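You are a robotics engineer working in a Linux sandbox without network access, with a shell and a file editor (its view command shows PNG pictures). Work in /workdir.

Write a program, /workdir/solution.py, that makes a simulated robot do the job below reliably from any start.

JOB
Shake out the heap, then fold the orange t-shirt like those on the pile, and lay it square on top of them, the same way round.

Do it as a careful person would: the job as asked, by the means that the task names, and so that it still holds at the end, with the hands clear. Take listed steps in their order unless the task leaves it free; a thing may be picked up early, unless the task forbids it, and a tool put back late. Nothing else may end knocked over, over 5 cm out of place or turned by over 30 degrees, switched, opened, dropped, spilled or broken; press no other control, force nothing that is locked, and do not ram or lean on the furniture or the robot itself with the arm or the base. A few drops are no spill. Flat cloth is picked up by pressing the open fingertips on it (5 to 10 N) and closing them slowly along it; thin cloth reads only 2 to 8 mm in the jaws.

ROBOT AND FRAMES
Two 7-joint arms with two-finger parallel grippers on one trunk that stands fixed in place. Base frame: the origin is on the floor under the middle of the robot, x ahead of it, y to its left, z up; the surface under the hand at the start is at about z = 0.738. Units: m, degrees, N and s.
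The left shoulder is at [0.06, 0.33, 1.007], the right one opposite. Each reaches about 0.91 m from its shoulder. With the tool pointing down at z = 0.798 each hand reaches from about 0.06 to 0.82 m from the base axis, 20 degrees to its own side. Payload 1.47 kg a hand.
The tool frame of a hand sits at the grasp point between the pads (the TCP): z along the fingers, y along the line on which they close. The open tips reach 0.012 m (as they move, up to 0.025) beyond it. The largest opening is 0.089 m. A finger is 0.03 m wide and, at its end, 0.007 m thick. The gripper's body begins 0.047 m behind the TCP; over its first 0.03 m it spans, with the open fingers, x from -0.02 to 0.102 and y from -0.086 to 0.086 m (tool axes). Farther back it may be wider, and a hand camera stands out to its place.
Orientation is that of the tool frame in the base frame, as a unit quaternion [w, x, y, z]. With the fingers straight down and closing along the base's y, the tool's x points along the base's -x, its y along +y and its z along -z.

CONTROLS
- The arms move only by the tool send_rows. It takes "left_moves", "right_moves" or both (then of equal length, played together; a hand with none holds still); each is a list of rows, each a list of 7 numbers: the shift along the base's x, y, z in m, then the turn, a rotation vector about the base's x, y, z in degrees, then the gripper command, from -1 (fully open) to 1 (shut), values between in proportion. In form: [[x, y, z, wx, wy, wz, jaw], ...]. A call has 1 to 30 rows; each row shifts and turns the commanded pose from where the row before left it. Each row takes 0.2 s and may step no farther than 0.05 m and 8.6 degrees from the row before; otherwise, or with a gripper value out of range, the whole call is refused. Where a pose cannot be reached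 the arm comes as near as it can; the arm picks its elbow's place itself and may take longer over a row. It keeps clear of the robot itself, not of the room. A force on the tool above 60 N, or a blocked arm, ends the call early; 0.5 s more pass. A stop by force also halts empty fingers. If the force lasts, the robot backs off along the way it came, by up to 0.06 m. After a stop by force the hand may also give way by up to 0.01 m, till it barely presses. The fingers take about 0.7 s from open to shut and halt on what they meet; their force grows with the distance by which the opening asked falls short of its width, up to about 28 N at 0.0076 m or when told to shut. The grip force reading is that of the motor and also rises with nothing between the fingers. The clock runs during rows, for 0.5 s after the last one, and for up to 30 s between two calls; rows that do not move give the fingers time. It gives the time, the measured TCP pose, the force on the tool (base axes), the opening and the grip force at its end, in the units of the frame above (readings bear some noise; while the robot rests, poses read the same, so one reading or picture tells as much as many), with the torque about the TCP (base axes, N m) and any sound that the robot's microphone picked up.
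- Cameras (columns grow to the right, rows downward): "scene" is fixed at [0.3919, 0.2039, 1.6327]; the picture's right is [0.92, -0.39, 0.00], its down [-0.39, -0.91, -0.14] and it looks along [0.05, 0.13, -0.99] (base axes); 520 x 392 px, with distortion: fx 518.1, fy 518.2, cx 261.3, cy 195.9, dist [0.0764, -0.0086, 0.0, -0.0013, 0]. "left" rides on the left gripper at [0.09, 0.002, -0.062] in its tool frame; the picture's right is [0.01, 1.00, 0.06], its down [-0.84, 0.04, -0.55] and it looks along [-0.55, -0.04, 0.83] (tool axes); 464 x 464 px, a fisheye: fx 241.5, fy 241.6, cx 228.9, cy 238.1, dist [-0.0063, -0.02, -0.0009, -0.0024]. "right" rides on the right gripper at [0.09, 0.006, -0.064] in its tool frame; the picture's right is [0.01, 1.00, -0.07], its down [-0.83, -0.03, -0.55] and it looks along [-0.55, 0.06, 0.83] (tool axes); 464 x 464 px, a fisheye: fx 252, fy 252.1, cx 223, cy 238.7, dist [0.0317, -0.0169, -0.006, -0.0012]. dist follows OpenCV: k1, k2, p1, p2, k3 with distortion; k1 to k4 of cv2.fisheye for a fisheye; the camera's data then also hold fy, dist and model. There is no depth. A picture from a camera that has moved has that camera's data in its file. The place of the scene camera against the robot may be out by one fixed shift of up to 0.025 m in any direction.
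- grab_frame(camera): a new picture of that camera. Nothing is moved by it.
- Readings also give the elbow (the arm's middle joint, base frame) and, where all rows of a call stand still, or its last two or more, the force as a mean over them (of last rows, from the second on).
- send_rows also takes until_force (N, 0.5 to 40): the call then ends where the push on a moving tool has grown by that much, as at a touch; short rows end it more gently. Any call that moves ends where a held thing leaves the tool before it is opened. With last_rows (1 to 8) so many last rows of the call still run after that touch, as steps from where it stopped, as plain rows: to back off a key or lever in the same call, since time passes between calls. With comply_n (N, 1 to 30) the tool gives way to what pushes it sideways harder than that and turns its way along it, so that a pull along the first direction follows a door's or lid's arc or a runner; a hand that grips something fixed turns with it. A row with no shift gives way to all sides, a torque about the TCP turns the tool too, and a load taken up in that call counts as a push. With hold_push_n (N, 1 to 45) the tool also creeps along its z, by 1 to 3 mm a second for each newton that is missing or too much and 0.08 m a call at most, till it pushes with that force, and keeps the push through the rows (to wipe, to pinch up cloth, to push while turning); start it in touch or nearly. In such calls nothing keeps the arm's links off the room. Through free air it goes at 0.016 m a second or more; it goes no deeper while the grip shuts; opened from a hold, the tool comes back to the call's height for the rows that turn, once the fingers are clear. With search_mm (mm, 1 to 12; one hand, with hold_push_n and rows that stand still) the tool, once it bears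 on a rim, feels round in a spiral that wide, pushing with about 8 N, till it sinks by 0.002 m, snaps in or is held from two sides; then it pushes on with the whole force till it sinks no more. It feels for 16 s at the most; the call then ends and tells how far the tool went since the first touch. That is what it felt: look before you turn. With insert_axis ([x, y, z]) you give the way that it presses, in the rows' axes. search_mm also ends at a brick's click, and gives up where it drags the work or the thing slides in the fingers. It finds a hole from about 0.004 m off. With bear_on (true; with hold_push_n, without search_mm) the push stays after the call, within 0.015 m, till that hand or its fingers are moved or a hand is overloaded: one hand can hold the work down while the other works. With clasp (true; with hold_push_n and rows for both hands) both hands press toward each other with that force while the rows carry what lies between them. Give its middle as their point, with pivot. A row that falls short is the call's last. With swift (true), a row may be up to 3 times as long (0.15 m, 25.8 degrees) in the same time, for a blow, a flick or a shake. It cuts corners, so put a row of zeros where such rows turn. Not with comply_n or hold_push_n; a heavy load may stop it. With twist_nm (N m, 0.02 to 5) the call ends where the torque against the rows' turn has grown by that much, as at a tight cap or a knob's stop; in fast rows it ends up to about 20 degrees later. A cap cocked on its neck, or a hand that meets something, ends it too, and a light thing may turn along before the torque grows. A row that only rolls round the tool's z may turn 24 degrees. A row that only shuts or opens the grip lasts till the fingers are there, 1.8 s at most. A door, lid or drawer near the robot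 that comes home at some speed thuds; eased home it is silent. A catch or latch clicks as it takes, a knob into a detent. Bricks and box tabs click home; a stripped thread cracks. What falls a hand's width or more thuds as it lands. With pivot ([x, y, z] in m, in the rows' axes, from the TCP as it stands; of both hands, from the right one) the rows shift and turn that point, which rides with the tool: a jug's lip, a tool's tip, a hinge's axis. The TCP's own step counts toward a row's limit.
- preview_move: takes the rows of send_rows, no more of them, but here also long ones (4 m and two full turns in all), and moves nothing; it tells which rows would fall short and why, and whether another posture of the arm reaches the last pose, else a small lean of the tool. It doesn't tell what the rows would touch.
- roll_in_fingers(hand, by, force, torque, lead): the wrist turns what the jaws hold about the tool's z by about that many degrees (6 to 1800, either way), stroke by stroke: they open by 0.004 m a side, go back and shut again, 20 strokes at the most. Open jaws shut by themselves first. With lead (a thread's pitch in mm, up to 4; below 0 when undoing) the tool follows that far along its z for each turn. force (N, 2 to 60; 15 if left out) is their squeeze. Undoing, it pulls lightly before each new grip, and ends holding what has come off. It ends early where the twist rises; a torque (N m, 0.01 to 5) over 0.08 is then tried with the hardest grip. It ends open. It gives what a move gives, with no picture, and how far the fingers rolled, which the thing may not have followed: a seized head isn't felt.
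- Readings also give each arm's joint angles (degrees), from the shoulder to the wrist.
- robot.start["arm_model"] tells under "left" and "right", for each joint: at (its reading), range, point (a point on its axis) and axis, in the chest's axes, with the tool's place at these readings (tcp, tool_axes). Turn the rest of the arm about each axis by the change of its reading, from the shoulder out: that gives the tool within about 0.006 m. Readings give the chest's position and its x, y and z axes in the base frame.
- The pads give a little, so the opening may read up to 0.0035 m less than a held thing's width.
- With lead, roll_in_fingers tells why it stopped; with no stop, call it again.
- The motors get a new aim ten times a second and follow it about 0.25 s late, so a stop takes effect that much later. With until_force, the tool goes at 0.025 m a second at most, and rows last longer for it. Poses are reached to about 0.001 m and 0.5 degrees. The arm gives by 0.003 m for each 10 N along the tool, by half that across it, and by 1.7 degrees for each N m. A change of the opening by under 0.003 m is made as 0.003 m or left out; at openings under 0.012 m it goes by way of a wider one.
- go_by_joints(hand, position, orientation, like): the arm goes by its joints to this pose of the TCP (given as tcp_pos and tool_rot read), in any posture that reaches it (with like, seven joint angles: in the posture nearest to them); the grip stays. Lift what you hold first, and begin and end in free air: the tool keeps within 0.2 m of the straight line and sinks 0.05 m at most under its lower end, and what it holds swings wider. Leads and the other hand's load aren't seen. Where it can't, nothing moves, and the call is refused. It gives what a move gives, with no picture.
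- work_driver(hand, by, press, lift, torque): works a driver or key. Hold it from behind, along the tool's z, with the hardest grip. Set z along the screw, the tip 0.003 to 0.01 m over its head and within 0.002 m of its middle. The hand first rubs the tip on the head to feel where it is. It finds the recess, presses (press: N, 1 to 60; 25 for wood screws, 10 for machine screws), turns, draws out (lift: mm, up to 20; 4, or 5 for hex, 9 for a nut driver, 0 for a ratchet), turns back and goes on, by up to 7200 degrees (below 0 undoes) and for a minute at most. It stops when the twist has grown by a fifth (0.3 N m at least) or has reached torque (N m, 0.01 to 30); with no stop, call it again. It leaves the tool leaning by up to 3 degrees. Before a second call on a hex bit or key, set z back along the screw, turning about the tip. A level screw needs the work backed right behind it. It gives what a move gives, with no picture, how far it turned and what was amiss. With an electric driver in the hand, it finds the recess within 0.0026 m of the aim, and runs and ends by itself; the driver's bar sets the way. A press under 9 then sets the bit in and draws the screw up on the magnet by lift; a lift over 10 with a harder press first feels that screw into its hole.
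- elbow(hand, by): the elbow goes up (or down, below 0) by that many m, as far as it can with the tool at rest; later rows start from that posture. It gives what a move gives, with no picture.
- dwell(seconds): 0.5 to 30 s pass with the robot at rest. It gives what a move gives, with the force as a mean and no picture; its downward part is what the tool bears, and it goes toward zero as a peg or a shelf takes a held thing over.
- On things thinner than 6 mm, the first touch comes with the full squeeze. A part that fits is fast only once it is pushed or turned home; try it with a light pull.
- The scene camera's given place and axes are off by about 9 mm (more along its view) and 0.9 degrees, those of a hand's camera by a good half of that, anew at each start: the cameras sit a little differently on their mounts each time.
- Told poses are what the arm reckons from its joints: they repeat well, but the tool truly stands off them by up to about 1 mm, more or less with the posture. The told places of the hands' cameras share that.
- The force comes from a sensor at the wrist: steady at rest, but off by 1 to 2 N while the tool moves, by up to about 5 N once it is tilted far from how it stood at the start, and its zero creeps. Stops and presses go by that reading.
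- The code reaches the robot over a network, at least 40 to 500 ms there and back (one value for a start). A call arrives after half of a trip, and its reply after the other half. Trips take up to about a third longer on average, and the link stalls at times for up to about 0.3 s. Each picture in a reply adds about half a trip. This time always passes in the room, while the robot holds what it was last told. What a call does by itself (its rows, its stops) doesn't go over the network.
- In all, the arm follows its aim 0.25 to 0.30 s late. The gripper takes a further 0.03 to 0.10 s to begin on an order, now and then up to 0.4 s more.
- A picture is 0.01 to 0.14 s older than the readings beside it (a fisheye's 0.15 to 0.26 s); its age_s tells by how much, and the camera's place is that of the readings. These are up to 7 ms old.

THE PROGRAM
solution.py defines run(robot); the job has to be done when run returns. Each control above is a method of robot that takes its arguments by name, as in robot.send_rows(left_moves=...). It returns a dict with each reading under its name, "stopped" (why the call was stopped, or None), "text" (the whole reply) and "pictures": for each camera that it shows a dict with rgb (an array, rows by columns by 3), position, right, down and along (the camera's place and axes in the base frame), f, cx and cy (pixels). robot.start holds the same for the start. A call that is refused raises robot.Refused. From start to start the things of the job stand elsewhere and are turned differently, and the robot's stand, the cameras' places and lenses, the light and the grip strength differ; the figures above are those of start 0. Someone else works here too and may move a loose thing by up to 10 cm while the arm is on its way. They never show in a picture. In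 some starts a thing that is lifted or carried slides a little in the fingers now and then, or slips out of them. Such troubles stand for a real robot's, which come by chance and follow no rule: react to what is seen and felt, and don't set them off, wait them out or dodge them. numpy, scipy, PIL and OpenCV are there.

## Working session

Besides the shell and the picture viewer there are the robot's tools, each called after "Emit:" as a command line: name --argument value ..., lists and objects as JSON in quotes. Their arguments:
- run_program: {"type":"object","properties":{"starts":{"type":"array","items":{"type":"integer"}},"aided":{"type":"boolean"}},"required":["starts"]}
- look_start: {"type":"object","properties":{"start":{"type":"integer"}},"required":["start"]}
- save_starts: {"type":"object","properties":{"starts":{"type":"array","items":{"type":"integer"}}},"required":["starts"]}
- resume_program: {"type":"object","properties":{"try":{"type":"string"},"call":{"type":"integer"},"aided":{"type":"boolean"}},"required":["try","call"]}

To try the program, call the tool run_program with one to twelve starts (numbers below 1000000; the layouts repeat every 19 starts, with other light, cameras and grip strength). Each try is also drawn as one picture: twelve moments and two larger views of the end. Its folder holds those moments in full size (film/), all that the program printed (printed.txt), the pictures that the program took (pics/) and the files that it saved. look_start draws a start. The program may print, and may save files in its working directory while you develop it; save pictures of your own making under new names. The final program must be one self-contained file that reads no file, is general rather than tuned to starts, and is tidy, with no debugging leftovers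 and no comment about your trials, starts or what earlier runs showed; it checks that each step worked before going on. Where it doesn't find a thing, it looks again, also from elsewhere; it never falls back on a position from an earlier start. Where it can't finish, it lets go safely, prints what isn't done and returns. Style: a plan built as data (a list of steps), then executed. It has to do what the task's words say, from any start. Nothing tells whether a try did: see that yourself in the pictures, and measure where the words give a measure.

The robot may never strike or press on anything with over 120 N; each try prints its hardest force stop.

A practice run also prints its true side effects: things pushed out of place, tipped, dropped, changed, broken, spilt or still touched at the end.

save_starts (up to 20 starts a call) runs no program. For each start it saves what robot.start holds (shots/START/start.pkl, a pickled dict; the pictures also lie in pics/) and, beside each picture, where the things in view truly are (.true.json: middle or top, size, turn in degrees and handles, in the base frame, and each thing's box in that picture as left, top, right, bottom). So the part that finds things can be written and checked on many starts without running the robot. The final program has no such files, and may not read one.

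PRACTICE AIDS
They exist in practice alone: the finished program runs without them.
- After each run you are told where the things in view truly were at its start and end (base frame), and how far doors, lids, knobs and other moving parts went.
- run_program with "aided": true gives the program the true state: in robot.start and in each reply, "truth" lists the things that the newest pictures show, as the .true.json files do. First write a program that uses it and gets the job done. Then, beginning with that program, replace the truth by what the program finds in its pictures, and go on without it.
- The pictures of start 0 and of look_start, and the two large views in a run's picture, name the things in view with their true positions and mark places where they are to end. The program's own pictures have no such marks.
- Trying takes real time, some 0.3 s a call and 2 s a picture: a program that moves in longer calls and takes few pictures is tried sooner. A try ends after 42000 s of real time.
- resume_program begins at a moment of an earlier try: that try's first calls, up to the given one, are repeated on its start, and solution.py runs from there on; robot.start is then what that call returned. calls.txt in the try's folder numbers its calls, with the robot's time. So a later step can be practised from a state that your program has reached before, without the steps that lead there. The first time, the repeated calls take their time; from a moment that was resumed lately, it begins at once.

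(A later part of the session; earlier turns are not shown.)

```bash
cd /workdir && sed -n 243,266p dev/parts/d_job.py; cat dev/parts/a_geom.py dev/parts/c_survey.py
```

```text
        self.shirt, leeway = lie.frame(), 0.003 * max(done.count("shoulders") - 3, 0)
        hem, sleeves = shortfalls(lie, mask, HEM_CORNER) - leeway, shortfalls(lie, mask, SLEEVE_TIP) - leeway
        note('SHORT', hem, sleeves)  #DEV
        if V.get("trial") and (move := V["trial"](self, lie, mask, done)): return move  #DEV
        open_enough = lie.error < 0.008 and area(mask) > 0.945 * CUT_AREA and hem.max() < 0.02
        if lie.face < 0 and open_enough and abs(wrap(self.shirt.ahead - 170)) < 28:
            if sleeves.max() < 0.023:
                return None
            if done[-2:] != ["sleeve"] * 2:
                return "sleeve", self.free_sleeve, (lie, mask, 1 if sleeves[0] > sleeves[1] else -1)
        return self.known_move(lie, mask, done, inset)

    def spread(self):
        """Shake the shirt out until it lies flat on its front with the collar toward the robot."""
        done = []
        for _ in range(30):
            view, mask = self.look()
            self.robot.show('look')  #DEV
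            needed = self.next_move(view, mask, done)
            if not needed:
                return
            name, move, details = needed
            note('ACT', dict(shoulders='C', corners='B', sleeve='S').get(name, name[3].upper()))  #DEV
            try:
"""Shake out a crumpled t-shirt, fold it like those on the pile and lay it on top of them."""
from collections import namedtuple
from contextlib import suppress

import cv2
import numpy as np
from scipy import ndimage as ndi
from scipy.optimize import least_squares
from scipy.spatial.transform import Rotation

HANDS = ("left", "right")
SHOULDER = {"left": np.array([0.06, 0.33, 1.007]), "right": np.array([0.06, -0.33, 1.007])}
WRIST_BACK, WRIST_SIDE = 0.247, 0.076   # from the TCP to the wrist, along and across the tool
LEAST_REACH, EASY_REACH, FULL_REACH = 0.16, 0.612, 0.638    # from the shoulder to the wrist
OPEN = 0.089
TIP = 0.0245                            # nearly shut fingertips, beyond the TCP


class Trouble(Exception):
    """A step did not give what it should."""


# ---------------------------------------------------------------- geometry

def norm(v):
    return np.linalg.norm(v, axis=-1)


def unit(v):
    v = np.asarray(v, float)
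    return v / (norm(v)[..., None] + 1e-12)


def heading(v):
    v = np.asarray(v)
    return np.degrees(np.arctan2(v[..., 1], v[..., 0]))


def toward(degrees):
    return np.stack([np.cos(np.radians(degrees)), np.sin(np.radians(degrees))], -1)


def wrap(degrees, period=360):
    return (degrees + period / 2) % period - period / 2


def turned(points, degrees):
    c, s = toward(degrees)
    return np.asarray(points) @ np.array([[c, s], [-s, c]])


def at(xy, z):
    return np.array([xy[0], xy[1], z], float)


def azimuth(hand, point):
    return float(heading(np.asarray(point)[:2] - SHOULDER[hand][:2]))


def finger_axis(tilt):
    """Where the fingers point when they lean from straight down by the vector tilt (degrees)."""
    lean = np.radians(norm(tilt))[..., None]
    return np.concatenate([unit(tilt) * np.sin(lean), -np.cos(lean)], -1)


def tool_turn(yaw, tilt):
    """The tool's orientation with its camera side toward yaw and its fingers leaning by tilt."""
    c, s = toward(yaw)
    upright = Rotation.from_matrix([[c, s, 0], [s, -c, 0], [0, 0, -1]])
    return Rotation.from_rotvec(np.radians([tilt[1], -tilt[0], 0])) * upright


def wrist_distance(hand, point, tilt):
    axis = finger_axis(np.asarray(tilt, float))
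    flange = point - WRIST_BACK * axis - SHOULDER[hand]
    return norm(flange - WRIST_SIDE * unit(flange - axis * (flange * axis).sum(-1, keepdims=True)))


def tool_pose(hand, stance):
    """Pose for a stance (x, y, z, yaw, tilt x, tilt y), leaning out or in as far as the reach needs."""
    point, outward = np.array(stance[:3]), azimuth(hand, stance)
    leans = np.arange(-40, 80, 0.5)
    tilts = stance[4:] + leans[:, None] * toward(outward)
    reach = wrist_distance(hand, point, tilts)
    best = np.argmin((reach - np.clip(reach, LEAST_REACH, EASY_REACH)) ** 2 + 4e-5 * np.abs(leans))
    point[:2] -= max(reach[best] - FULL_REACH, 0) * toward(outward)
    return point, tool_turn(outward + np.clip(stance[3] - outward, -160, 160), tilts[best])


def way(to=None, by=None, yaw=None, tilt=None, gap=None, rows=1):
    """A waypoint of one hand; whatever is left out stays as it is."""
    return dict(to=to, by=by, yaw=yaw, tilt=tilt, gap=gap, rows=rows)


# ---------------------------------------------------------------- arms

class Arms:
    """Turns waypoints into rows and keeps track of what each hand was told."""

    def __init__(self, robot):
        self.robot = robot
        self.reading = robot.start
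        self.gap = {hand: OPEN for hand in HANDS}
        self.told, self.stance = {}, {}
        for hand in HANDS:
            self.adopt(hand)

    def place(self, hand):
        return np.array(self.reading[hand + "_tcp_pos"])

    def turn(self, hand):
        return Rotation.from_quat(np.roll(self.reading[hand + "_tool_rot"], -1))

    def width(self, hand):
        return self.reading[hand + "_grip_width"]

    def adopt(self, hand):
        """Take the measured pose as the commanded one."""
        point, turn = self.place(hand), self.turn(hand)
        side, _, axis = turn.as_matrix().T
        tilt = unit(axis[:2]) * np.degrees(np.arccos(np.clip(-axis[2], -1, 1)))
        yaw = heading(Rotation.from_rotvec(np.radians([-tilt[1], tilt[0], 0])).apply(side))
        outward = azimuth(hand, point)
        self.told[hand] = point, turn
        self.stance[hand] = np.r_[point, outward + wrap(yaw - outward), tilt]

    def aim(self, hand, point):
        stance = self.stance[hand].copy()
        for key, part in (("to", slice(0, 3)), ("yaw", 3), ("tilt", slice(4, 6))):
            if point[key] is not None:
                stance[part] = point[key]
        if point["by"] is not None:
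            stance[:3] += point["by"]
        return stance

    def rows_to(self, hand, goal, count):
        """Rows along the way to a stance; they also make up for how far the hand stands off its last one."""
        start, shares = self.stance[hand], np.linspace(0, 1, count + 1)
        poses = [tool_pose(hand, start + share * (goal - start)) for share in shares]
        off, askew = self.told[hand][0] - poses[0][0], (self.told[hand][1] * poses[0][1].inv()).as_rotvec()
        poses = [(point + left * off, Rotation.from_rotvec(left * askew) * turn) for left, (point, turn) in zip(1 - shares, poses)]
        jaw = np.clip(1 - 2 * self.gap[hand] / OPEN, -1, 1)
        return np.array([[*(b[0] - a[0]), *np.degrees((b[1] * a[1].inv()).as_rotvec()), jaw]
                         for a, b in zip(poses, poses[1:])])

    def go(self, ways, **options):
        """Lead the hands through their waypoints together; tells why the move was stopped, if it was."""
        longest, widest = (0.147, 25.0) if options.get("swift") else (0.049, 8.4)
        rows = {hand: [] for hand in ways}
        for points in zip(*ways.values()):
            goals = {hand: self.aim(hand, point) for hand, point in zip(ways, points)}
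            self.gap.update({hand: point["gap"] for hand, point in zip(ways, points) if point["gap"] is not None})
            count = max(point["rows"] for point in points)
            while True:
                legs = {hand: self.rows_to(hand, goal, count) for hand, goal in goals.items()}
                excess = max(max(norm(leg[:, :3]).max() / longest, norm(leg[:, 3:6]).max() / widest)
                             for leg in legs.values())
                if excess <= 1 or count > 120:
                    break
                count = max(count + 1, int(0.9 * count * excess))
            for hand, goal in goals.items():
                rows[hand] += legs[hand].tolist()
                self.stance[hand], self.told[hand] = goal, tool_pose(hand, goal)
        for first in range(0, max(map(len, rows.values())), 30):
            moves = {hand + "_moves": rows[hand][first:first + 30] for hand in ways}
            self.reading = self.robot.send_rows(**moves, **options)
            stopped = self.reading["stopped"]
            if stopped:
                break
        for hand in ways:
            if stopped and self.width(hand) < 0.012:
                self.gap[hand] = 0
            if stopped or "out of reach" in self.reading["text"] or "hold_push_n" in options:
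                self.adopt(hand)
            elif not options.get("swift") or np.abs(rows[hand][-1][:6]).max() < 1e-6:
                self.told[hand] = self.place(hand), self.turn(hand)
        return stopped

    def straighten(self, hand, point):
        """Go to a waypoint by the joints, with the elbow up and the wrist in the middle of its range."""
        stance = self.aim(hand, point)
        place, turn = tool_pose(hand, stance)
        sign, outward = (1 if hand == "right" else -1), azimuth(hand, place)
        with suppress(self.robot.Refused):
            self.reading = self.robot.go_by_joints(
                hand=hand, position=place.tolist(), orientation=np.roll(turn.as_quat(), 1).tolist(),
                like=[sign * outward, 0, 0, 90, 0, 70, sign * (outward - float(stance[3]))])
            self.adopt(hand)


# ---------------------------------------------------------------- looking round

OVERVIEW = np.array([0.42, 0.55, 1.28])
PARK = {"right": way((0.36, -0.4, 1.05), yaw=0, tilt=(0, 0)), "left": way(OVERVIEW, yaw=0, tilt=(10, 0))}
TABLE_GUESS, PILE_GUESS = 0.738, 0.04
PILE_GIVE = 0.003                       # how far a light touch dents the pile
# Looks at the pile: the hand's turn from the arm's heading, its offset to the right and ahead, and its height.
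PILE_LOOKS = [(0, 0, -0.06, 0.24), (0, 0.15, 0, 0.2), (0, -0.15, -0.12, 0.4), (125, 0, -0.02, 0.2),
              (125, -0.14, 0.12, 0.42), (-125, 0, -0.02, 0.2), (-125, 0.14, 0.08, 0.42)]


class Bench:
    """The robot at its table: what it has found out about both, and its ways of looking."""

    def __init__(self, robot):
        self.robot, self.arms = robot, Arms(robot)
        self.mount, self.table = np.zeros(6), TABLE_GUESS
        self.room = self.pile = self.pile_top = None

    def park(self):
        self.arms.go({hand: [PARK[hand]] for hand in HANDS}, swift=True)
        for hand in HANDS:
            if abs(self.arms.reading[hand + "_joint angles"][2]) > 40:
                self.arms.straighten(hand, PARK[hand])

    def feel(self, spot, above, below, force, gap=0.03):
        """The height of what lies at a spot, felt with the fingertips between two heights."""
        self.arms.go({"left": [way(at(spot, above + 0.16), yaw=azimuth("left", spot), tilt=(0, 0), gap=gap), way(at(spot, above + TIP))]})
        touched = self.arms.go({"left": [way(at(spot, below + TIP), rows=12)]}, until_force=force)
        height = self.arms.place("left")[2] - TIP
        self.arms.go({"left": [way(by=(0, 0, 0.2))]})
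        if not touched:
            raise Trouble("the fingertips felt nothing")
        return height

    def shoot(self, point, yaw=0.0, tilt=(10, 0)):
        self.arms.go({"left": [way(point, yaw=yaw, tilt=tilt), way(rows=2)]}, swift=True)
        picture = self.robot.grab_frame(camera="left")["pictures"]["left"]
        return Shot(picture, self.arms.place("left"), self.arms.turn("left"), self.mount)

    def find_table(self):
        """See how far the table reaches and feel how high it is."""
        for hand, point in PARK.items():
            self.arms.straighten(hand, point)
        self.park()
        bare = Map(self.shoot(OVERVIEW), self.table).bare
        bare = patches(bare, 0)[0]
        self.room = -distance_field(hull(outline(bare)))
        spot = nearest(GRID[distance_field(bare) < -0.12], OVERVIEW[:2])
        self.table = self.feel(spot, TABLE_GUESS + 0.04, TABLE_GUESS - 0.04, 4)

    def spot_pile(self):
        for shift in ((0, -0.35, 0), (0, 0, 0), (-0.05, -0.5, -0.03), (0, 0.2, 0)):
            box = folded_shirt(Map(self.shoot(OVERVIEW + shift), self.table + PILE_GUESS))
            if box:
                return box
        raise Trouble("the pile was not found")

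    def shoot_pile(self, turn, right, ahead, height):
        yaw = azimuth("left", self.pile.origin) + turn
        return self.shoot(at(Frame(self.pile.origin, yaw).on_table((right, ahead)), self.pile_top + height), yaw, (0, 0))

    def find_pile(self):
        """Find the pile and feel its top; its print, seen from several sides, tells how the camera sits."""
        self.pile = self.spot_pile()
        self.pile_top = self.feel(self.pile.origin, self.table + 2 * PILE_GUESS, self.table - 0.005, 2) + PILE_GIVE
        note('FELT pile', self.pile_top - self.table)  #DEV
        if self.pile_top < self.table + PILE_GIVE + 0.005:
            raise Trouble("the pile is not where it was")
        views = [Map(self.shoot_pile(*look), self.pile_top) for look in PILE_LOOKS]
        mark = self.pile.on_table((0, -0.03))
        pattern = cv2.getRectSubPix(views[0].colour[..., 2].copy(), (55, 55), tuple(cells(mark)))
        found = [(view.shot, match(view, pattern, mark)) for view in views]
        sightings = [(shot, shot.pixels(at(spot, self.pile_top))[0]) for shot, spot in found if spot is not None]
        mount = camera_mount(sightings, at(mark, self.pile_top))
        if mount is None:
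            raise Trouble("the looks at the pile do not agree")
        self.mount = mount
        self.measure_pile()

    def measure_pile(self):
        """See from right above it how the pile stands now."""
        box = folded_shirt(Map(self.shoot_pile(*PILE_LOOKS[0]), self.pile_top - 0.008))
        if not box:
            self.pile = self.spot_pile()
            raise Trouble("the pile is not where it was")
        self.pile = box
        note('pile', self.pile.origin, self.pile.ahead, self.pile.size, self.pile_top, 'table', self.table)  #DEV

    def find_shirt(self):
        """The table from above and where on it the loose shirt lies, or None."""
        best = None
        for shift in ((0, 0, 0), (-0.1, 0.05, 0), (0.1, 0.1, -0.02), (0, -0.25, 0)):
            view = Map(self.shoot(OVERVIEW + shift), self.table + 0.005)
            if area(view.bare & self.pile.zone(-0.015)) > 0.003:
                note('PILE MOVED')  #DEV
                self.pile = self.spot_pile()
                self.measure_pile()
            foot, eye = self.pile.corners(0.012), view.shot.place
            top = eye[:2] + (foot - eye[:2]) * (eye[2] - self.table) / (eye[2] - self.pile_top - 0.05)
            found = patches(view.cloth & ~hull(np.vstack([foot, top])), 0.012)
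            if found:
                best = view, found[0]
                if view.seen[morphed(found[0], cv2.MORPH_DILATE, 0.006)].all():
                    break
        return best

    def look(self):
        found = self.find_shirt()
        if not found:
            raise Trouble("the shirt was not found")
        return found
```

```bash
cd /workdir && cat dev/parts/b_see.py
```

```text
# ---------------------------------------------------------------- pictures as maps of the table

CELL = 0.002
MAP_X, MAP_Y = 1.1, 1.3                 # the map's far left corner
GRID = np.stack(np.meshgrid(MAP_X - CELL * np.arange(520), MAP_Y - CELL * np.arange(820), indexing="ij"), -1)


def cells(points):
    """Column and row in the map of places on the table."""
    points = np.asarray(points, float)
    return np.stack([MAP_Y - points[..., 1], MAP_X - points[..., 0]], -1) / CELL


def places(columns_rows):
    return np.array([MAP_X, MAP_Y]) - CELL * np.asarray(columns_rows, float)[..., ::-1]


def sample(field, points):
    return ndi.map_coordinates(field, np.moveaxis(cells(np.atleast_2d(points))[..., ::-1], -1, 0), order=1, mode="nearest")


def filled(polygon):
    mask = np.zeros(GRID.shape[:2], np.uint8)
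    return cv2.fillPoly(mask, [np.round(16 * cells(polygon)).astype(np.int32)], 1, shift=4) > 0


def hull(points):
    return filled(cv2.convexHull(points.astype(np.float32))[:, 0])


def distance_field(mask):
    """Distance to a mask's edge, below zero inside it."""
    inside, outside = (cv2.distanceTransform(m.astype(np.uint8), cv2.DIST_L2, cv2.DIST_MASK_PRECISE) for m in (mask, ~mask))
    return np.where(mask, 0.5 - inside, outside - 0.5) * CELL


def outline(mask):
    contours = cv2.findContours(mask.astype(np.uint8), cv2.RETR_EXTERNAL, cv2.CHAIN_APPROX_NONE)[0]
    return places(max(contours, key=len)[:, 0])


def middle(mask):
    return GRID[mask].mean(0)


def area(mask):
    return np.count_nonzero(mask) * CELL ** 2


def patches(mask, least):
    """The connected parts of a mask with at least that area, the largest first."""
    _, labels, stats, _ = cv2.connectedComponentsWithStats(mask.astype(np.uint8), connectivity=4)
    sizes = stats[1:, cv2.CC_STAT_AREA] * CELL ** 2
    return [labels == i + 1 for i in np.argsort(-sizes) if sizes[i] >= least]


def morphed(mask, operation, radius):
    disc = cv2.getStructuringElement(cv2.MORPH_ELLIPSE, (2 * round(radius / CELL) + 1,) * 2)
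    return cv2.morphologyEx(mask.astype(np.uint8), operation, disc) > 0


class Shot:
    """A hand camera's picture, with the camera's place corrected for how it sits on its bracket."""

    def __init__(self, picture, tool_place, tool_rotation, mount):
        self.picture = picture
        self.told_axes = np.array([picture["right"], picture["down"], picture["along"]])
        self.remount(mount)
        fingertips = tool_place + tool_rotation.apply([0.018, 0, TIP])
        self.past_fingers = np.cross(tool_rotation.apply([0, 1, 0]), fingertips - self.place)

    def remount(self, mount):
        self.place = self.picture["position"] + mount[:3] @ self.told_axes
        self.axes = Rotation.from_rotvec(mount[3:]).as_matrix() @ self.told_axes

    def pixels(self, points):
        """Where points show in the fisheye picture, and their angles from its axis."""
        lens, seen = self.picture, (points - self.place) @ self.axes.T
        angle = np.arctan2(norm(seen[..., :2]), seen[..., 2])
        bent = angle * np.polyval([*lens["dist"][::-1], 1], angle ** 2)
        return unit(seen[..., :2]) * bent[..., None] * [lens["f"], lens["fy"]] + [lens["cx"], lens["cy"]], angle


class Map:
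    """A shot laid out on the level plane at height z, sorted into table, cloth and print."""

    def __init__(self, shot, z):
        self.shot, self.z = shot, z
        rgb = shot.picture["rgb"]
        points = np.dstack([GRID, np.full(GRID.shape[:2], z)])
        pixels, angle = shot.pixels(points)
        self.seen = (angle < 1.05) & ((points - shot.place) @ shot.past_fingers > 0)
        self.seen &= ((pixels > 1) & (pixels < np.array(rgb.shape[1::-1]) - 2)).all(-1)
        smooth = cv2.GaussianBlur(rgb.astype(np.float32), (0, 0), 0.6)
        self.colour = cv2.remap(smooth, pixels.astype(np.float32), None, cv2.INTER_LINEAR) + 4
        red, green, blue = np.moveaxis(self.colour, -1, 0)
        redness = np.log(red / green)
        central = self.seen & (np.abs(GRID - [0.6, 0.45]) < [0.26, 0.5]).all(-1) & (redness < 0.15) & (green > 25)
        if area(central) < 0.003:
            raise Trouble("the table does not show in the picture")
        ground = np.median(self.colour[central], 0)
        redness -= np.log(ground[0] / ground[1])
        self.bare = morphed(self.seen & (redness < 0.18) & (green < 1.6 * ground[1]), cv2.MORPH_OPEN, 0.006)
        self.orange = morphed(self.seen & (redness > 0.6), cv2.MORPH_OPEN, 0.002)
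        dye = np.median(self.colour[self.orange], 0) if self.orange.any() else ground
        white = self.seen & (redness > 0.12) & (red > 0.8 * dye[0]) & (green > 0.5 * (dye[0] + dye[1]))
        self.cloth = ndi.binary_fill_holes(self.orange | white & morphed(self.orange, cv2.MORPH_CLOSE, 0.03))
        self.white = white & self.cloth & (blue > 1.6 * dye[2])


def corner_grip(mask, tip, inset):
    """A place just inside a corner of the cloth, and the heading from there into the cloth."""
    inward = unit(middle(mask & (norm(GRID - tip) < 0.04)) - tip)
    return tip + inset * inward, float(heading(inward))


def nearest(points, point):
    return points[np.argmin(norm(points - point))]


def farthest(points, point):
    return points[np.argmax(norm(points - point))]


def tips(edge, centre):
    """The points of an edge that stand out from the centre farther than their neighbours do, the farthest first."""
    reach = norm(edge - centre)
    highest = reach >= np.where(norm(edge[:, None] - edge) < 0.04, reach, 0).max(1)
    return edge[highest][np.argsort(-reach[highest])]


def resampled(polygon, step):
    ring = np.vstack([polygon, polygon[:1]])
    run_length = np.r_[0, np.cumsum(norm(np.diff(ring, axis=0)))]
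    marks = np.arange(0, run_length[-1], step)
    return np.stack([np.interp(marks, run_length, ring[:, k]) for k in (0, 1)], -1)


def whole(half):
    """A symmetric outline from its right half."""
    half = np.array(half, float)
    return np.vstack([half, half[-2:0:-1] * [-1, 1]])


class Frame:
    """A place on the table and a heading; its own coordinates run to the right and ahead."""

    def __init__(self, origin, ahead):
        self.origin, self.ahead = np.asarray(origin, float), float(ahead)

    def on_table(self, points):
        return self.origin + turned(points, self.ahead - 90)

    def own(self, points):
        return turned(points - self.origin, 90 - self.ahead)


class Box(Frame):
    """The rectangle that folded cloth fills, heading roughly the given way."""

    def __init__(self, mask, roughly, within=40):
        points = GRID[mask]

        def extent(ahead):
            return np.percentile(turned(points, 90 - ahead), [1.5, 98.5], axis=0)

        ahead = min(roughly + np.arange(-within - 0.1, within + 1), key=lambda a: np.prod(np.diff(extent(a), axis=0)))
        low, high = extent(ahead)
        super().__init__(turned((low + high) / 2, ahead - 90), ahead)
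        self.size = (high - low) / 0.97

    def corners(self, margin):
        return self.on_table((self.size / 2 + margin) * [(1, 1), (1, -1), (-1, -1), (-1, 1)])

    def zone(self, margin):
        return filled(self.corners(margin))


def folded_shirt(view):
    """The squarest thick patch of cloth that shows a print; the print lies toward the end without the collar."""
    best, best_score = None, 0.001
    for core in patches(distance_field(view.cloth) < -0.06, 0.001):
        around = view.cloth & (distance_field(core) < 0.09)
        mark = view.white & (distance_field(core) < 0.055)
        if mark.any():
            box = Box(around, heading(middle(around) - middle(mark)))
            score = area(mark) * (area(around & box.zone(0)) / area(around | box.zone(0))) ** 4
            if score > best_score:
                best, best_score = box, score
    return best


def match(view, pattern, near):
    """Where in a map a square piece of another map shows again, or None."""
    reach, size = 20, len(pattern)
    window = cv2.getRectSubPix(view.colour[..., 2].copy(), (size + 2 * reach,) * 2, tuple(cells(near)))
    likeness = cv2.resize(cv2.matchTemplate(window, pattern, cv2.TM_CCOEFF_NORMED), None, fx=9, fy=9,
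                          interpolation=cv2.INTER_CUBIC)
    _, best, _, spot = cv2.minMaxLoc(likeness)
    return places(cells(near) + (np.array(spot) - 4) / 9 - reach) if best > 0.8 else None


def camera_mount(sightings, guess):
    """How the camera sits on its bracket, from where a point of known height shows in several shots."""
    def misses(values):
        for shot, _ in sightings:
            shot.remount(values[:6])
        return np.concatenate([(shot.pixels(values[6:])[0] - pixel) / 0.4 for shot, pixel in sightings]
                              + [values[:3] / 0.004, values[3:6] / 0.008, (values[8:] - guess[2]) / 0.002])

    found = least_squares(misses, np.r_[np.zeros(6), guess], x_scale=0.01, loss="soft_l1")
    note('mount', found.x, 'misses', found.fun)  #DEV
    return found.x[:6] if len(sightings) > 3 and np.median(np.abs(found.fun)) < 2 else None


# ---------------------------------------------------------------- the shirt's cut
# Shirt coordinates: across the shirt to the right, and along it toward the collar, from the back of the neck.

CUT = whole([(0, 0), (0.03, 0.001), (0.056, 0.012), (0.068, 0), (0.138, -0.036), (0.245, -0.102),
             (0.196, -0.176), (0.152, -0.163), (0.152, -0.402), (0, -0.402)])
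CUT_EDGE = resampled(CUT, 0.012)
CUT_ORIGIN = np.array([0.55, 0.7])      # where the cut is drawn in the map
CUT_FIELD = distance_field(filled(CUT + CUT_ORIGIN))
CUT_MIDDLE = middle(CUT_FIELD < 0) - CUT_ORIGIN
CUT_AREA = area(CUT_FIELD < 0)
PRINT = np.array([0, -0.165])
NO_CREASE = 0.4


def cut_distance(points):
    return sample(CUT_FIELD, points + CUT_ORIGIN)


def rings(mask):
    """A mask sampled on rings about its middle."""
    radii = np.arange(0.005, 0.33, 0.01)[:, None, None]
    return sample(mask.astype(np.float32), middle(mask) + radii * toward(np.arange(0, 360, 4))), radii[..., 0]


class Lie:
    """How the shirt lies: its cut, doubled over along one crease, a little stretched, turned and shifted."""

    shapes = []

    def __init__(self, values):
        self.shift, self.angle = values[:2], np.degrees(values[2])
        self.error = self.face = None
        self.normal, self.offset = toward(np.degrees(values[3])), values[4]
        self.matrix = turned(np.eye(2) + [[values[5], values[7]], [values[7], values[6]]], self.angle)
        self.values = values  #DEV

    def beyond(self, points):
        return (points - CUT_MIDDLE) @ self.normal - self.offset

    def mirrored(self, points):
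        return points - 2 * self.beyond(points)[..., None] * self.normal

    def distance(self, points):
        """Distance to the doubled cut's edge, below zero inside it."""
        return np.maximum(np.minimum(cut_distance(points), cut_distance(self.mirrored(points))), self.beyond(points))

    def on_table(self, points):
        points = np.where(self.beyond(points)[..., None] > 0, self.mirrored(points), points)
        return (points - CUT_MIDDLE) @ self.matrix + self.shift

    def in_shirt(self, points):
        return (points - self.shift) @ np.linalg.inv(self.matrix) + CUT_MIDDLE

    def frame(self):
        """At the back of the neck, heading from the hem to the collar."""
        return Frame(self.shift - CUT_MIDDLE @ self.matrix, heading(self.matrix[1]))

    @classmethod
    def misfit(cls, values, edge, field):
        lie = cls(values)
        uncovered = np.maximum(sample(field, lie.on_table(CUT_EDGE)), 0)
        return np.r_[lie.distance(lie.in_shirt(edge)), uncovered, 0.5 * values[5:]]

    @classmethod
    def catalogue(cls):
        if not cls.shapes:
            creases = [(a, d) for a in np.radians(np.arange(0, 360, 15)) for d in (0.01, 0.03, 0.05, 0.08, 0.11, 0.14, 0.17)]
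            for crease in creases + [(0, NO_CREASE)]:
                mask = cls(np.r_[0, 0, 0, crease, 0, 0, 0]).distance(GRID - CUT_ORIGIN) < 0
                shape, radii = rings(mask)
                off_centre = middle(mask) - CUT_ORIGIN - CUT_MIDDLE
                cls.shapes.append((crease, off_centre, np.fft.rfft(shape * radii).conj(), (shape * radii).sum()))
        return cls.shapes

    @classmethod
    def seen(cls, view, mask):
        """The lie that explains a mask, or None. Its error is the misfit of the edge; its face is 1 with the print up."""
        if area(mask) < 0.52 * CUT_AREA:
            return None
        shape, radii = rings(mask)
        spectrum, centre, guesses = np.fft.rfft(shape), middle(mask), []
        for crease, off_centre, known, size in cls.catalogue():
            overlap = np.fft.irfft((spectrum * known).sum(0))
            angle = 4 * np.argmax(overlap)
            score = overlap.max() / (size + (shape * radii).sum() - overlap.max())
            guesses.append((score, np.r_[centre - turned(off_centre, angle), np.radians(angle), crease, 0, 0, 0]))
        edge, field = resampled(outline(mask), 0.008), distance_field(mask)
        best = min((least_squares(cls.misfit, guess, args=(edge, field), loss="soft_l1", f_scale=0.004,
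                                  x_scale=[1, 1, 5, 5, 1, 5, 5, 5], max_nfev=30)
                    for _, guess in sorted(guesses, key=lambda g: -g[0])[:12]), key=lambda found: found.cost)
        lie = cls(best.x)
        lie.error = np.sqrt(np.sum(best.fun ** 2) / len(edge))
        print_shows = area(view.white & mask & (lie.beyond(lie.in_shirt(GRID)) < -0.035)) > 2e-5
        lie.face = 1 if print_shows == (lie.beyond(PRINT) < 0) else -1
        return lie if lie.error < 0.018 * area(mask) / CUT_AREA else None
```

```bash
cd /workdir && sed -n 236,244p dev/parts/d_job.py; cat dev/ed.py; cat dev/lays.py; cat dev/t_fin.py; ls runs/013_start60 | head -80 | tr '\n' ' '
```

```text
    def next_move(self, view, mask, done):
        """What the shirt still needs to lie flat on its front with the collar toward the robot, or None."""
        lie, inset = Lie.seen(view, mask), 0.018 + 0.01 * (done.count("lost") % 3)
        note('STATE area', area(mask) / CUT_AREA, 'fit', lie and (lie.error, lie.values, lie.face), bool(lie))  #DEV
        if not lie:
            return self.blind_move(mask, done, inset)
        self.shirt, leeway = lie.frame(), 0.003 * max(done.count("shoulders") - 3, 0)
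        hem, sleeves = shortfalls(lie, mask, HEM_CORNER) - leeway, shortfalls(lie, mask, SLEEVE_TIP) - leeway
def edit(f,pairs):
    p='/workdir/dev/parts/'+f; s=open(p).read()
    for a,b in pairs:
        if isinstance(a,tuple):
            assert s.count(a[0])==1,(f,a); i=s.index(a[0]); j=s.index(a[1],i) if a[1] else len(s); s=s[:i]+b+s[j:]
        else:
            assert s.count(a)==1,(f,a,s.count(a)); s=s.replace(a,b)
    open(p,'w').write(s)
import sys,glob,re,numpy as np,cv2
sys.path.insert(0,'/workdir/dev')
from show import *
rows=[]
for n in sys.argv[1:]:
    d='runs/'+n.replace('/','_start'); fs=sorted(glob.glob(d+'/p*_lay_on_pile_?.pkl'))[-3:]
    for f in fs:
        p=pickle.load(open(f,'rb')); t=shirt(p); r=p['read']; im=cv2.resize(p['rgb'][40:400,92:372,::-1],None,fx=1.12,fy=1.12,interpolation=cv2.INTER_CUBIC)
        tip=np.mean([np.array(r[h+'_tcp_pos'])+L.Rotation.from_quat(np.roll(r[h+'_tool_rot'],-1)).apply([0,0,L.TIP]) for h in L.HANDS],0)
        cv2.putText(im,n+(' neck %d hem %d %d'%tuple(1000*(np.array([t['neck']]+t['own_corners'][:2])[:,2]-tip[2])) if t else '')+' w %.1f %.1f'%(r['left_grip_width']*1e3,r['right_grip_width']*1e3),(2,12),0,0.42,(0,255,255),1); rows.append(im)
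cv2.imwrite('/tmp/m.png',tile(rows,6))
"""t_fin.py RUN: truth of the stack at each look from above"""
import sys,glob,re,pickle,numpy as np
sys.path.insert(0,'/workdir/dev')
from show import *
np.set_printoptions(precision=0,suppress=True,linewidth=220)
for d in sorted(glob.glob(f'runs/{sys.argv[1]}_start*'),key=lambda d:int(d.split('start')[1])):
    log=open(d+'/log.txt').read()
    for c,who,chk in re.findall(r'\[(\d+)\] (\S*view_stack)\S* real \d+\n(?:.*TRUTH.*\n)?CHECK final (.*)',log):
        p=pickle.load(open(glob.glob(f'{d}/p{int(c):03d}_*')[0],'rb')); t=shirt(p); P=L.Frame(*p['state']['pile'][:2])
        v=[float(x) for x in re.findall(r'-?\d+\.\d*',chk)]; seen='seen %s print %d %s'%(np.round(np.array(v[:4])*1000).astype(int),v[4],np.round(np.array(v[5:])*1000).astype(int))
        if not t: print(d[9:],c,who.split('/')[0],seen); continue
        q=max((q for q in p['truth'] if q['name'].startswith('folded')),key=lambda q:q['top_z'],default=None)
        def box(t):
            c=P.own(np.array(t['corners'])[:,:2]); e=c[1]-c[0]; a=L.wrap(L.heading(e),90); s=np.ptp(L.turned(c,-a),axis=0); return c.mean(0),a,s
        m,a,s=box(t); pm,pa,ps=box(q) if q else (m*0,0,s*0); I=lambda x:np.round(x*1000).astype(int)
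        print(d[14:],c,'%-11s'%who.split('/')[0],'off',I(m-pm),'%.1f'%(a-pa),'size',I(s),'h',I(t['top_z']-p['state']['table']),'neck',I(P.own(np.array(t['neck'][:2]))-pm),'| pile',I(pm),'%.1f'%pa,I(ps),q and I(q['top_z']-p['state']['table']),'|',seen)
calls.txt film film.png log.txt p005_find_table_l.pkl p010_find_pile_l.pkl p015_find_pile_l.pkl p017_find_pile_l.pkl p019_find_pile_l.pkl p021_find_pile_l.pkl p023_find_pile_l.pkl p025_find_pile_l.pkl p027_find_pile_l.pkl p029_find_pile_l.pkl p031_spread_l.pkl p040_spread_l.pkl p054_spread_l.pkl p068_spread_l.pkl p083_spread_l.pkl p092_spread_l.pkl p105_spread_l.pkl p119_spread_l.pkl p126_spread_l.pkl p141_spread_l.pkl p154_spread_l.pkl p169_spread_l.pkl p176_spread_l.pkl p192_spread_l.pkl p199_spread_l.pkl p212_spread_l.pkl p226_spread_l.pkl p233_spread_l.pkl p248_spread_l.pkl p255_spread_l.pkl p268_spread_l.pkl p283_spread_l.pkl p291_spread_l.pkl p305_spread_l.pkl p320_spread_l.pkl p327_spread_l.pkl p335_spread_l.pkl p349_spread_l.pkl p356_spread_l.pkl p358_fold_corner_l.pkl p366_fold_corner_l.pkl p368_fold_sleeve_l.pkl p376_fold_sleeve_l.pkl p378_fold_sleeve_l.pkl p380_fold_corner_l.pkl p388_fold_corner_l.pkl p390_fold_sleeve_l.pkl p398_fold_sleeve_l.pkl p400_fold_sleeve_l.pkl p402_fold_hem_l.pkl p412_fold_hem_l.pkl p414_bring_near_l.pkl p416_measure_pile_l.pkl p418_lay_on_pile_l.pkl p425_lay_on_pile_l.pkl p428_lay_on_pile_r.pkl p430_lay_on_pile_r.pkl p450_square_up_l.pkl p452_check_stack_l.pkl p454_check_stack_l.pkl p462_extras_l.pkl pics printed.txt solution.py 
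```

```bash
cd /workdir && cat dev/steps.py; cat dev/ends.py; cat dev/mock2.py | head -80; cat dev/m_mock.py
```

```text
"""steps.py k RUN_startN...: flat, after each fold"""
import sys,glob,re,numpy as np,cv2
sys.path.insert(0,'/workdir/dev')
from show import *
k=float(sys.argv[1]); rows=[]
for n in sys.argv[2:]:
    d='runs/'+n.replace('/','_start'); g=lambda pat: sorted(glob.glob(f'{d}/p*_{pat}_l.pkl')); end=g('fold_hem')[1]; b=lambda pat:[f for f in g(pat) if f<=end]
    fs=[b('fold_corner')[-4],b('fold_sleeve')[-6],b('fold_sleeve')[-4],b('fold_sleeve')[-3],b('fold_sleeve')[-1],end]
    p,v=load(fs[0]); t=shirt(p); neck=np.array(t['neck'][:2]); F=L.Frame(neck,L.heading(neck-np.array(t['own_corners'])[:2,:2].mean(0)))
    for i,f in enumerate(fs):
        p,v=load(f,0.01); t=shirt(p); x0,x1=[(0.27,-0.27),(0.26,-0.05),(0.13,-0.12),(0.13,-0.26),(0.125,-0.125),(0.125,-0.125)][i]
        X,Y=np.meshgrid(np.arange(x0,x1,-0.001/k),np.arange(-0.44,0.04,0.001/k)); P=F.on_table(np.dstack([X,Y]))
        px=v.shot.pixels(np.dstack([P,np.full(X.shape,v.z)]))[0]; im=cv2.remap(p['rgb'][...,::-1].copy(),px.astype(np.float32),None,cv2.INTER_CUBIC)
        for j,c in enumerate(t['own_corners']+[t['neck']]):
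            q=F.own(np.array(c[:2])); cv2.circle(im,(int((x0-q[0])*1000*k),int((q[1]+0.44)*1000*k)),2,[(0,255,255),(255,255,0)][j%2],-1)
        cv2.putText(im,(n if i==0 else '')+' %d'%(1000*(t['top_z']-p['state']['table'])),(2,11),0,0.4,(0,255,255),1); rows.append(im)
R=[np.hstack(rows[i:i+6]) for i in range(0,len(rows),6)]; R+=[R[0]*0]*(len(R)%2)
cv2.imwrite('/tmp/m.png',np.vstack([np.hstack(R[i:i+2]) for i in range(0,len(R),2)]))
"""ends.py RUN k starts: flat, strip, packet, carried, laid and the end, one row a lay"""
import sys,glob,re,numpy as np,cv2
sys.path.insert(0,'/workdir/dev')
from show import *
k=float(sys.argv[2]); rows=[]; S=int(250*k)
for n in sys.argv[3:]:
    d=f'runs/{sys.argv[1]}_start{n}'; g=lambda pat: sorted(glob.glob(f'{d}/p*_{pat}.pkl'))
    def top(f,r):
        p,v=load(f); B=L.Box.__new__(L.Box); B.origin,B.ahead,B.size=p['state']['pile']; c=L.middle(L.patches(v.cloth&~B.zone(0.03),0.012)[0]); return draw(f,'t',(c[0]+r,c[0]-r,c[1]+r,c[1]-r),S*0.001/r)
    def raw(f,c=(232,150),r=110): return pickle.load(open(f,'rb'))['rgb'][c[1]-r:c[1]+r,c[0]-r:c[0]+r,::-1]
    def pile(f):
        o=pickle.load(open(f,'rb'))['state']['pile'][0]; return draw(f,'tp',(o[0]+0.16,o[0]-0.16,o[1]+0.16,o[1]-0.16),S*0.001/0.16,0.056)
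    for end in g('check_stack_l')[1::2]:
      last=lambda pat,i=-1:[f for f in g(pat) if f<end][i]
      for fn in (lambda:top(last('spread_l'),0.27),lambda:top(last('fold_sleeve_l'),0.24),lambda:top(last('fold_hem_l'),0.16),lambda:top(last('lay_on_pile_l',-2),0.16),lambda:raw(last('lay_on_pile_l'),(232,260),180),lambda:raw(last('lay_on_pile_r',-2),(232,232),200),lambda:raw(last('lay_on_pile_r'),(232,232),230),lambda:pile(last('check_stack_l')),lambda:raw(end)):
        try: rows.append(cv2.resize(fn(),(S,S),interpolation=cv2.INTER_CUBIC))
        except Exception as e: rows.append(np.zeros((S,S,3),np.uint8))
cv2.imwrite('/tmp/m.png',tile(rows,9))
"""mock with a toy cloth and drawn pictures: mock2.py starts..."""
import sys,os,shutil,numpy as np,cv2,importlib.util
sys.path.insert(0,'/workdir/dev')
from mock import *
import cam, lib as L
class Cloth:
    def __init__(s,c,z0,rng):
        h=0.019; I,J=np.meshgrid(np.arange(-13,14),np.arange(0,23),indexing='ij'); uv=np.stack([I*h,-0.402+J*h],-1)
        ok=L.cut_distance(uv)<0.005; idx=-np.ones(ok.shape,int); idx[ok]=np.arange(ok.sum()); s.uv=uv[ok]; s.groups=[]; s.z0=z0
        pad=np.pad(idx,3,constant_values=-1); sh=lambda a,b: pad[3+a:3+a+27,3+b:3+b+23]
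        for a,b,k in((1,0,1),(0,1,1),(1,1,1),(1,-1,1),(2,0,.3),(0,2,.3)):
            for par in(0,1):
                m=ok&(sh(a,b)>=0)&(((I//a) if a else (J//b))%2==par); i,j=idx[m],sh(a,b)[m]; s.groups.append((i,j,h*np.hypot(a,b),k))
        t=np.concatenate([np.stack([idx,sh(1,0),sh(1,1)],-1).reshape(-1,3),np.stack([idx,sh(1,1),sh(0,1)],-1).reshape(-1,3)]); s.tri=t[(t>=0).all(1)]
        m=s.uv[s.tri].mean(1); s.white=isprint(m)
        q=s.uv-L.CUT_MIDDLE
        for k in range(7):
            n=L.toward(k*130+rng.uniform(0,50)); d=np.maximum(q@n-0.075,0); q=q-2*d[:,None]*n
        s.p=np.c_[L.turned(q,rng.uniform(0,360))+c,z0+rng.uniform(0,0.002,len(q))]; s.v=s.p*0; s.held={}; s.order=np.zeros(len(q)); s.t=0
    def step(s,a,b,T=0.2):
        if not s.held and np.abs(s.v).max()<0.01 and s.p[:,2].max()<s.z0+0.03: return
        n=int(T/0.002)
        for k in range(n):
            s.v[:,2]-=9.81*0.002; s.v*=0.994; q=s.p+0.002*s.v
            for i,j,l,st in s.groups:
                d=q[j]-q[i]; c=d*(0.5*st*(1-l/(np.sqrt((d*d).sum(1))+1e-9)))[:,None]; q[i]+=c; q[j]-=c
            for h,(i,off) in s.held.items(): q[i]=a[h]+(b[h]-a[h])*(k+1)/n+off
            pen=np.maximum(s.z0-q[:,2],0); q[:,2]+=pen; dx=q[:,:2]-s.p[:,:2]; q[:,:2]-=dx*np.minimum(1,0.9*pen/(np.sqrt((dx*dx).sum(1))+1e-12))[:,None]
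            s.v=(q-s.p)/0.002; s.p=q
        s.t+=T; s.order[s.p[:,2]>s.z0+0.01]=s.t
def isprint(m): return (np.hypot(m[...,0]/0.06,(m[...,1]+0.118)/0.03)<1)|((abs(m[...,0])<0.065)&(abs(m[...,1]+0.172)<0.011))
class Mock2(Mock):
    def __init__(s,n):
        super().__init__(n%19); s.rng=np.random.default_rng(n); s.cloth=Cloth(np.array(s.truth[0]['centre'][:2]),s.z0,s.rng)
        T=[t for f in glob.glob(f'/workdir/shots/{n%19}/pics/*.true.json') for t in json.load(open(f))['things'] if t['name'].startswith('folded')]
        t=max(T,key=lambda t:t['top_z']); c=np.array(t['corners'])[:,:2]; o=np.argsort(c@L.toward(12))
        s.pile=L.Frame(t['centre'][:2],L.heading(c[o[2:]].mean(0)-c[o[:2]].mean(0))); s.edge=s.rng.uniform(0.18,0.3); s.mount=s.rng.normal(0,1,6)*([0.003]*3+[0.005]*3)
        s.tip={h:s.tipof(h) for h in s.arm}; s.film=[]
    def tipof(s,h):
        p,R=s.arm[h].fk(s.arm[h].q)[:2]; return p+R[:,2]*0.02
    def line(s,h):
        p,R,pts,_=s.arm[h].fk(s.arm[h].q); P=np.array([[*L.SHOULDER[h][:2],0.74],L.SHOULDER[h],pts[3],pts[4],pts[5],p-R[:,2]*0.247,p-R[:,2]*0.09]); return np.concatenate([np.linspace(a,b,8) for a,b in zip(P,P[1:])])
    def send_rows(s,left_moves=None,right_moves=None,until_force=None,**kw):
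        mv={h:m for h,m in(('left',left_moves),('right',right_moves)) if m is not None}; n={len(m) for m in mv.values()}; assert len(n)==1; n=n.pop(); assert 1<=n<=30; near=9; stop=None; k=s.n
        for i in range(n):
            z0=s.z0; s.z0+=0.033*(abs(s.pile.own(s.tip['left'][:2]))<0.1).all()
            r=super().send_rows(**{h+'_moves':[m[i]] for h,m in mv.items()},until_force=until_force or kw.get('hold_push_n'),**kw); s.t-=0.8; s.n=k; s.z0=z0
            new={h:s.tipof(h) for h in s.arm}; C=s.cloth
            for h in mv:
                if s.w[h]>0.01: C.held.pop(h,None)
                elif h not in C.held and s.w[h]<0.002 and 'hold_push_n' in kw:
                    j=np.where(L.norm(C.p[:,:2]-new[h][:2])<0.018)[0]
                    if len(j): C.held[h]=(j[[np.argmin(L.norm(C.p[j]-new[h]))]] if len(j)<5 else j,0)
            C.step(s.tip,new); s.tip=new
            near=min(near,L.norm(s.line('left')[:,None]-s.line('right')).min())
            if until_force:
                stop=r['stopped']
                if len(C.held)==2 and L.norm(new['left']-new['right'])>0.04+L.norm(C.uv[C.held['left'][0]][:,None]-C.uv[C.held['right'][0]]).min(): stop='force'
                if stop: break
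        C.step(new,new,0.5); s.t+=0.8
        if near<0.115: print('MOCK: arms near',s.n+1,round(near,3))
        return s.reply(stop)
    def reply(s,stopped=None):
        r=super().reply(stopped)
        for h in s.arm:
            if s.w[h]<0.002 and h not in s.cloth.held: r[h+'_grip_width']=0.0
        return r
    def grab_frame(s,camera):
        s.n+=1; p0=s.start['pictures'][camera]; pic=dict(p0)
        if camera!='scene':
            R0=Rot.from_quat(np.roll(s.start[camera+'_tool_rot'],-1)).as_matrix(); p,R=s.arm[camera].fk(s.arm[camera].q)[:2]; M=R@R0.T
            pic.update(position=p+M@(p0['position']-s.start[camera+'_tcp_pos']),**{k:M@p0[k] for k in('right','down','along')})
        A=np.array([pic[k] for k in('right','down','along')]); B=Rot.from_rotvec(s.mount[3:]).as_matrix()@A
        true=dict(pic,position=pic['position']+s.mount[:3]@A,right=B[0],down=B[1],along=B[2]); H,W=p0['rgb'].shape[:2]
        d=cam.rays(true,np.stack(np.meshgrid(np.arange(W),np.arange(H)),-1)).reshape(H,W,3)
        hit=lambda z: true['position'][:2]+d[...,:2]*((z-true['position'][2])/np.minimum(d[...,2:],-1e-3))
        im=np.zeros((H,W,3),np.uint8)+np.uint8([150,140,115]); q=hit(s.z0); im[(q[...,0]>s.edge)&(q[...,0]<1.02)&(abs(q[...,1]-0.5)<0.72)]=(95,130,90)
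        q=s.pile.own(hit(s.z0+0.038)); m=(abs(q)<[0.087,0.1]).all(-1); im[m]=(215,105,50); im[m&isprint(q-[0,0.097])]=(235,225,200)
        C=s.cloth; u,v,ok=cam.project(true,C.p); px=np.round(np.c_[u,v]*16).astype(np.int32); T=C.p[C.tri]; up=np.cross(T[:,1]-T[:,0],T[:,2]-T[:,0])[:,2]>0
        for k in np.argsort(C.order[C.tri].mean(1)):
whole_job=run
def run(robot):
    C=robot.cloth; z0=robot.z0
    robot=Logged(robot); robot.limits=(1e9,1e9); N=number()
    if N>=100: return whole_job(robot)
    j=robot.job=Job(robot)
    j.find_table(); j.find_pile(); b=j.berth(SPREAD); j.shirt=F=Frame(b.on_table((-SEAM[0],SEAM[1])),b.ahead+180)
    def put(stage):
        q=C.uv*[-1,1]
        if stage>0: q[:,0]=np.where(abs(q[:,0])>0.088,np.sign(q[:,0])*0.176-q[:,0],q[:,0])
        if stage>1: q[:,1]=np.where(q[:,1]<-0.205,-0.41-q[:,1],q[:,1])
        C.p=np.c_[F.on_table(q),np.full(len(q),z0)]; C.v*=0
    def attempt(name,f,*a): print(name,carry_out(j,Step(name,lambda j:f(*a),(),1,None)))
    put(0); view,mask=j.look(); lie=Lie.seen(view,mask); print(j.next_move(view,mask,[]))
    V.update(inward=35,early=35,end=25,back=25,rearly=25,clear=0.055,drag=1,slide=N%2)
    name,f,a=j.known_move(lie,mask,[],0.018); attempt(name,f,*a)
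    for k in range(3): V['fix']=k; put(0); attempt('sleeve',j.free_sleeve,lie,mask,(1,-1)[k%2])
    for step in PLAN[4:]:
        if step.action not in(Job.square_up,Job.check_stack,Job.pat_down,Job.smooth_collar): put({Job.fold_hem:1,Job.bring_near:2,Job.lay_on_pile:2}.get(step.action,0))
        print(step.name,carry_out(j,step._replace(tries=1)))
```

```bash
cd /workdir && python3 dev/ends.py 013 0.86 60 61 62 63 66 91 && python3 dev/t_fin.py 013 | grep check_stack
```

```text
60 452 check_stack off [ 0 10] -0.5 size [164 202] h 73 neck [-25  94] | pile [ 4 -7] 1.0 [186 203] 38 | seen [-3  3 -3 -7] print 51 [  7 -46]
61 436 check_stack off [13 11] 0.2 size [185 185] h 72 neck [30 98] | pile [ 3 -8] 0.6 [185 204] 37 | seen [16  2 -6 -5] print 62 [ 10 -42]
62 412 check_stack off [-5 10] -3.0 size [167 189] h 67 neck [ 19 113] | pile [ 5 -7] 1.8 [187 200] 37 | seen [ 3 11  6 -8] print 60 [  1 -30]
63 422 check_stack off [ 0 19] 10.8 size [200 185] h 83 neck [  4 111] | pile [ 6 -8] 0.8 [186 199] 41 | seen [ 9 12 -4  6] print 65 [ 11 -20]
64 435 check_stack off [24  4] -7.9 size [228 175] h 71 neck [92 66] | pile [ 4 -8] -7.5 [187 221] 38 | seen [45  7 -5  2] print 66 [ 33 -48]
65 430 check_stack off [13 12] 15.1 size [159 222] h 73 neck [  3 113] | pile [ 3 -9] -6.2 [185 220] 39 | seen [15 17 -4 14] print 61 [  9 -21]
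66 404 check_stack off [ 0 15] 9.0 size [170 195] h 64 neck [ -8 115] | pile [ 4 -9] -6.3 [184 217] 39 | seen [ 5  7  0 -6] print 64 [ -3 -28]
77 443 check_stack off [-14  20] 3.9 size [164 233] h 74 neck [-20  87] | pile [  3 -10] 0.1 [187 203] 38 | seen [ 7 13 16  4] print 45 [-10 -17]
91 438 check_stack off [4 6] 8.3 size [174 199] h 63 neck [ -7 110] | pile [ 3 -7] -5.3 [186 217] 38 | seen [13  6  2 -3] print 63 [ -3 -36]
```

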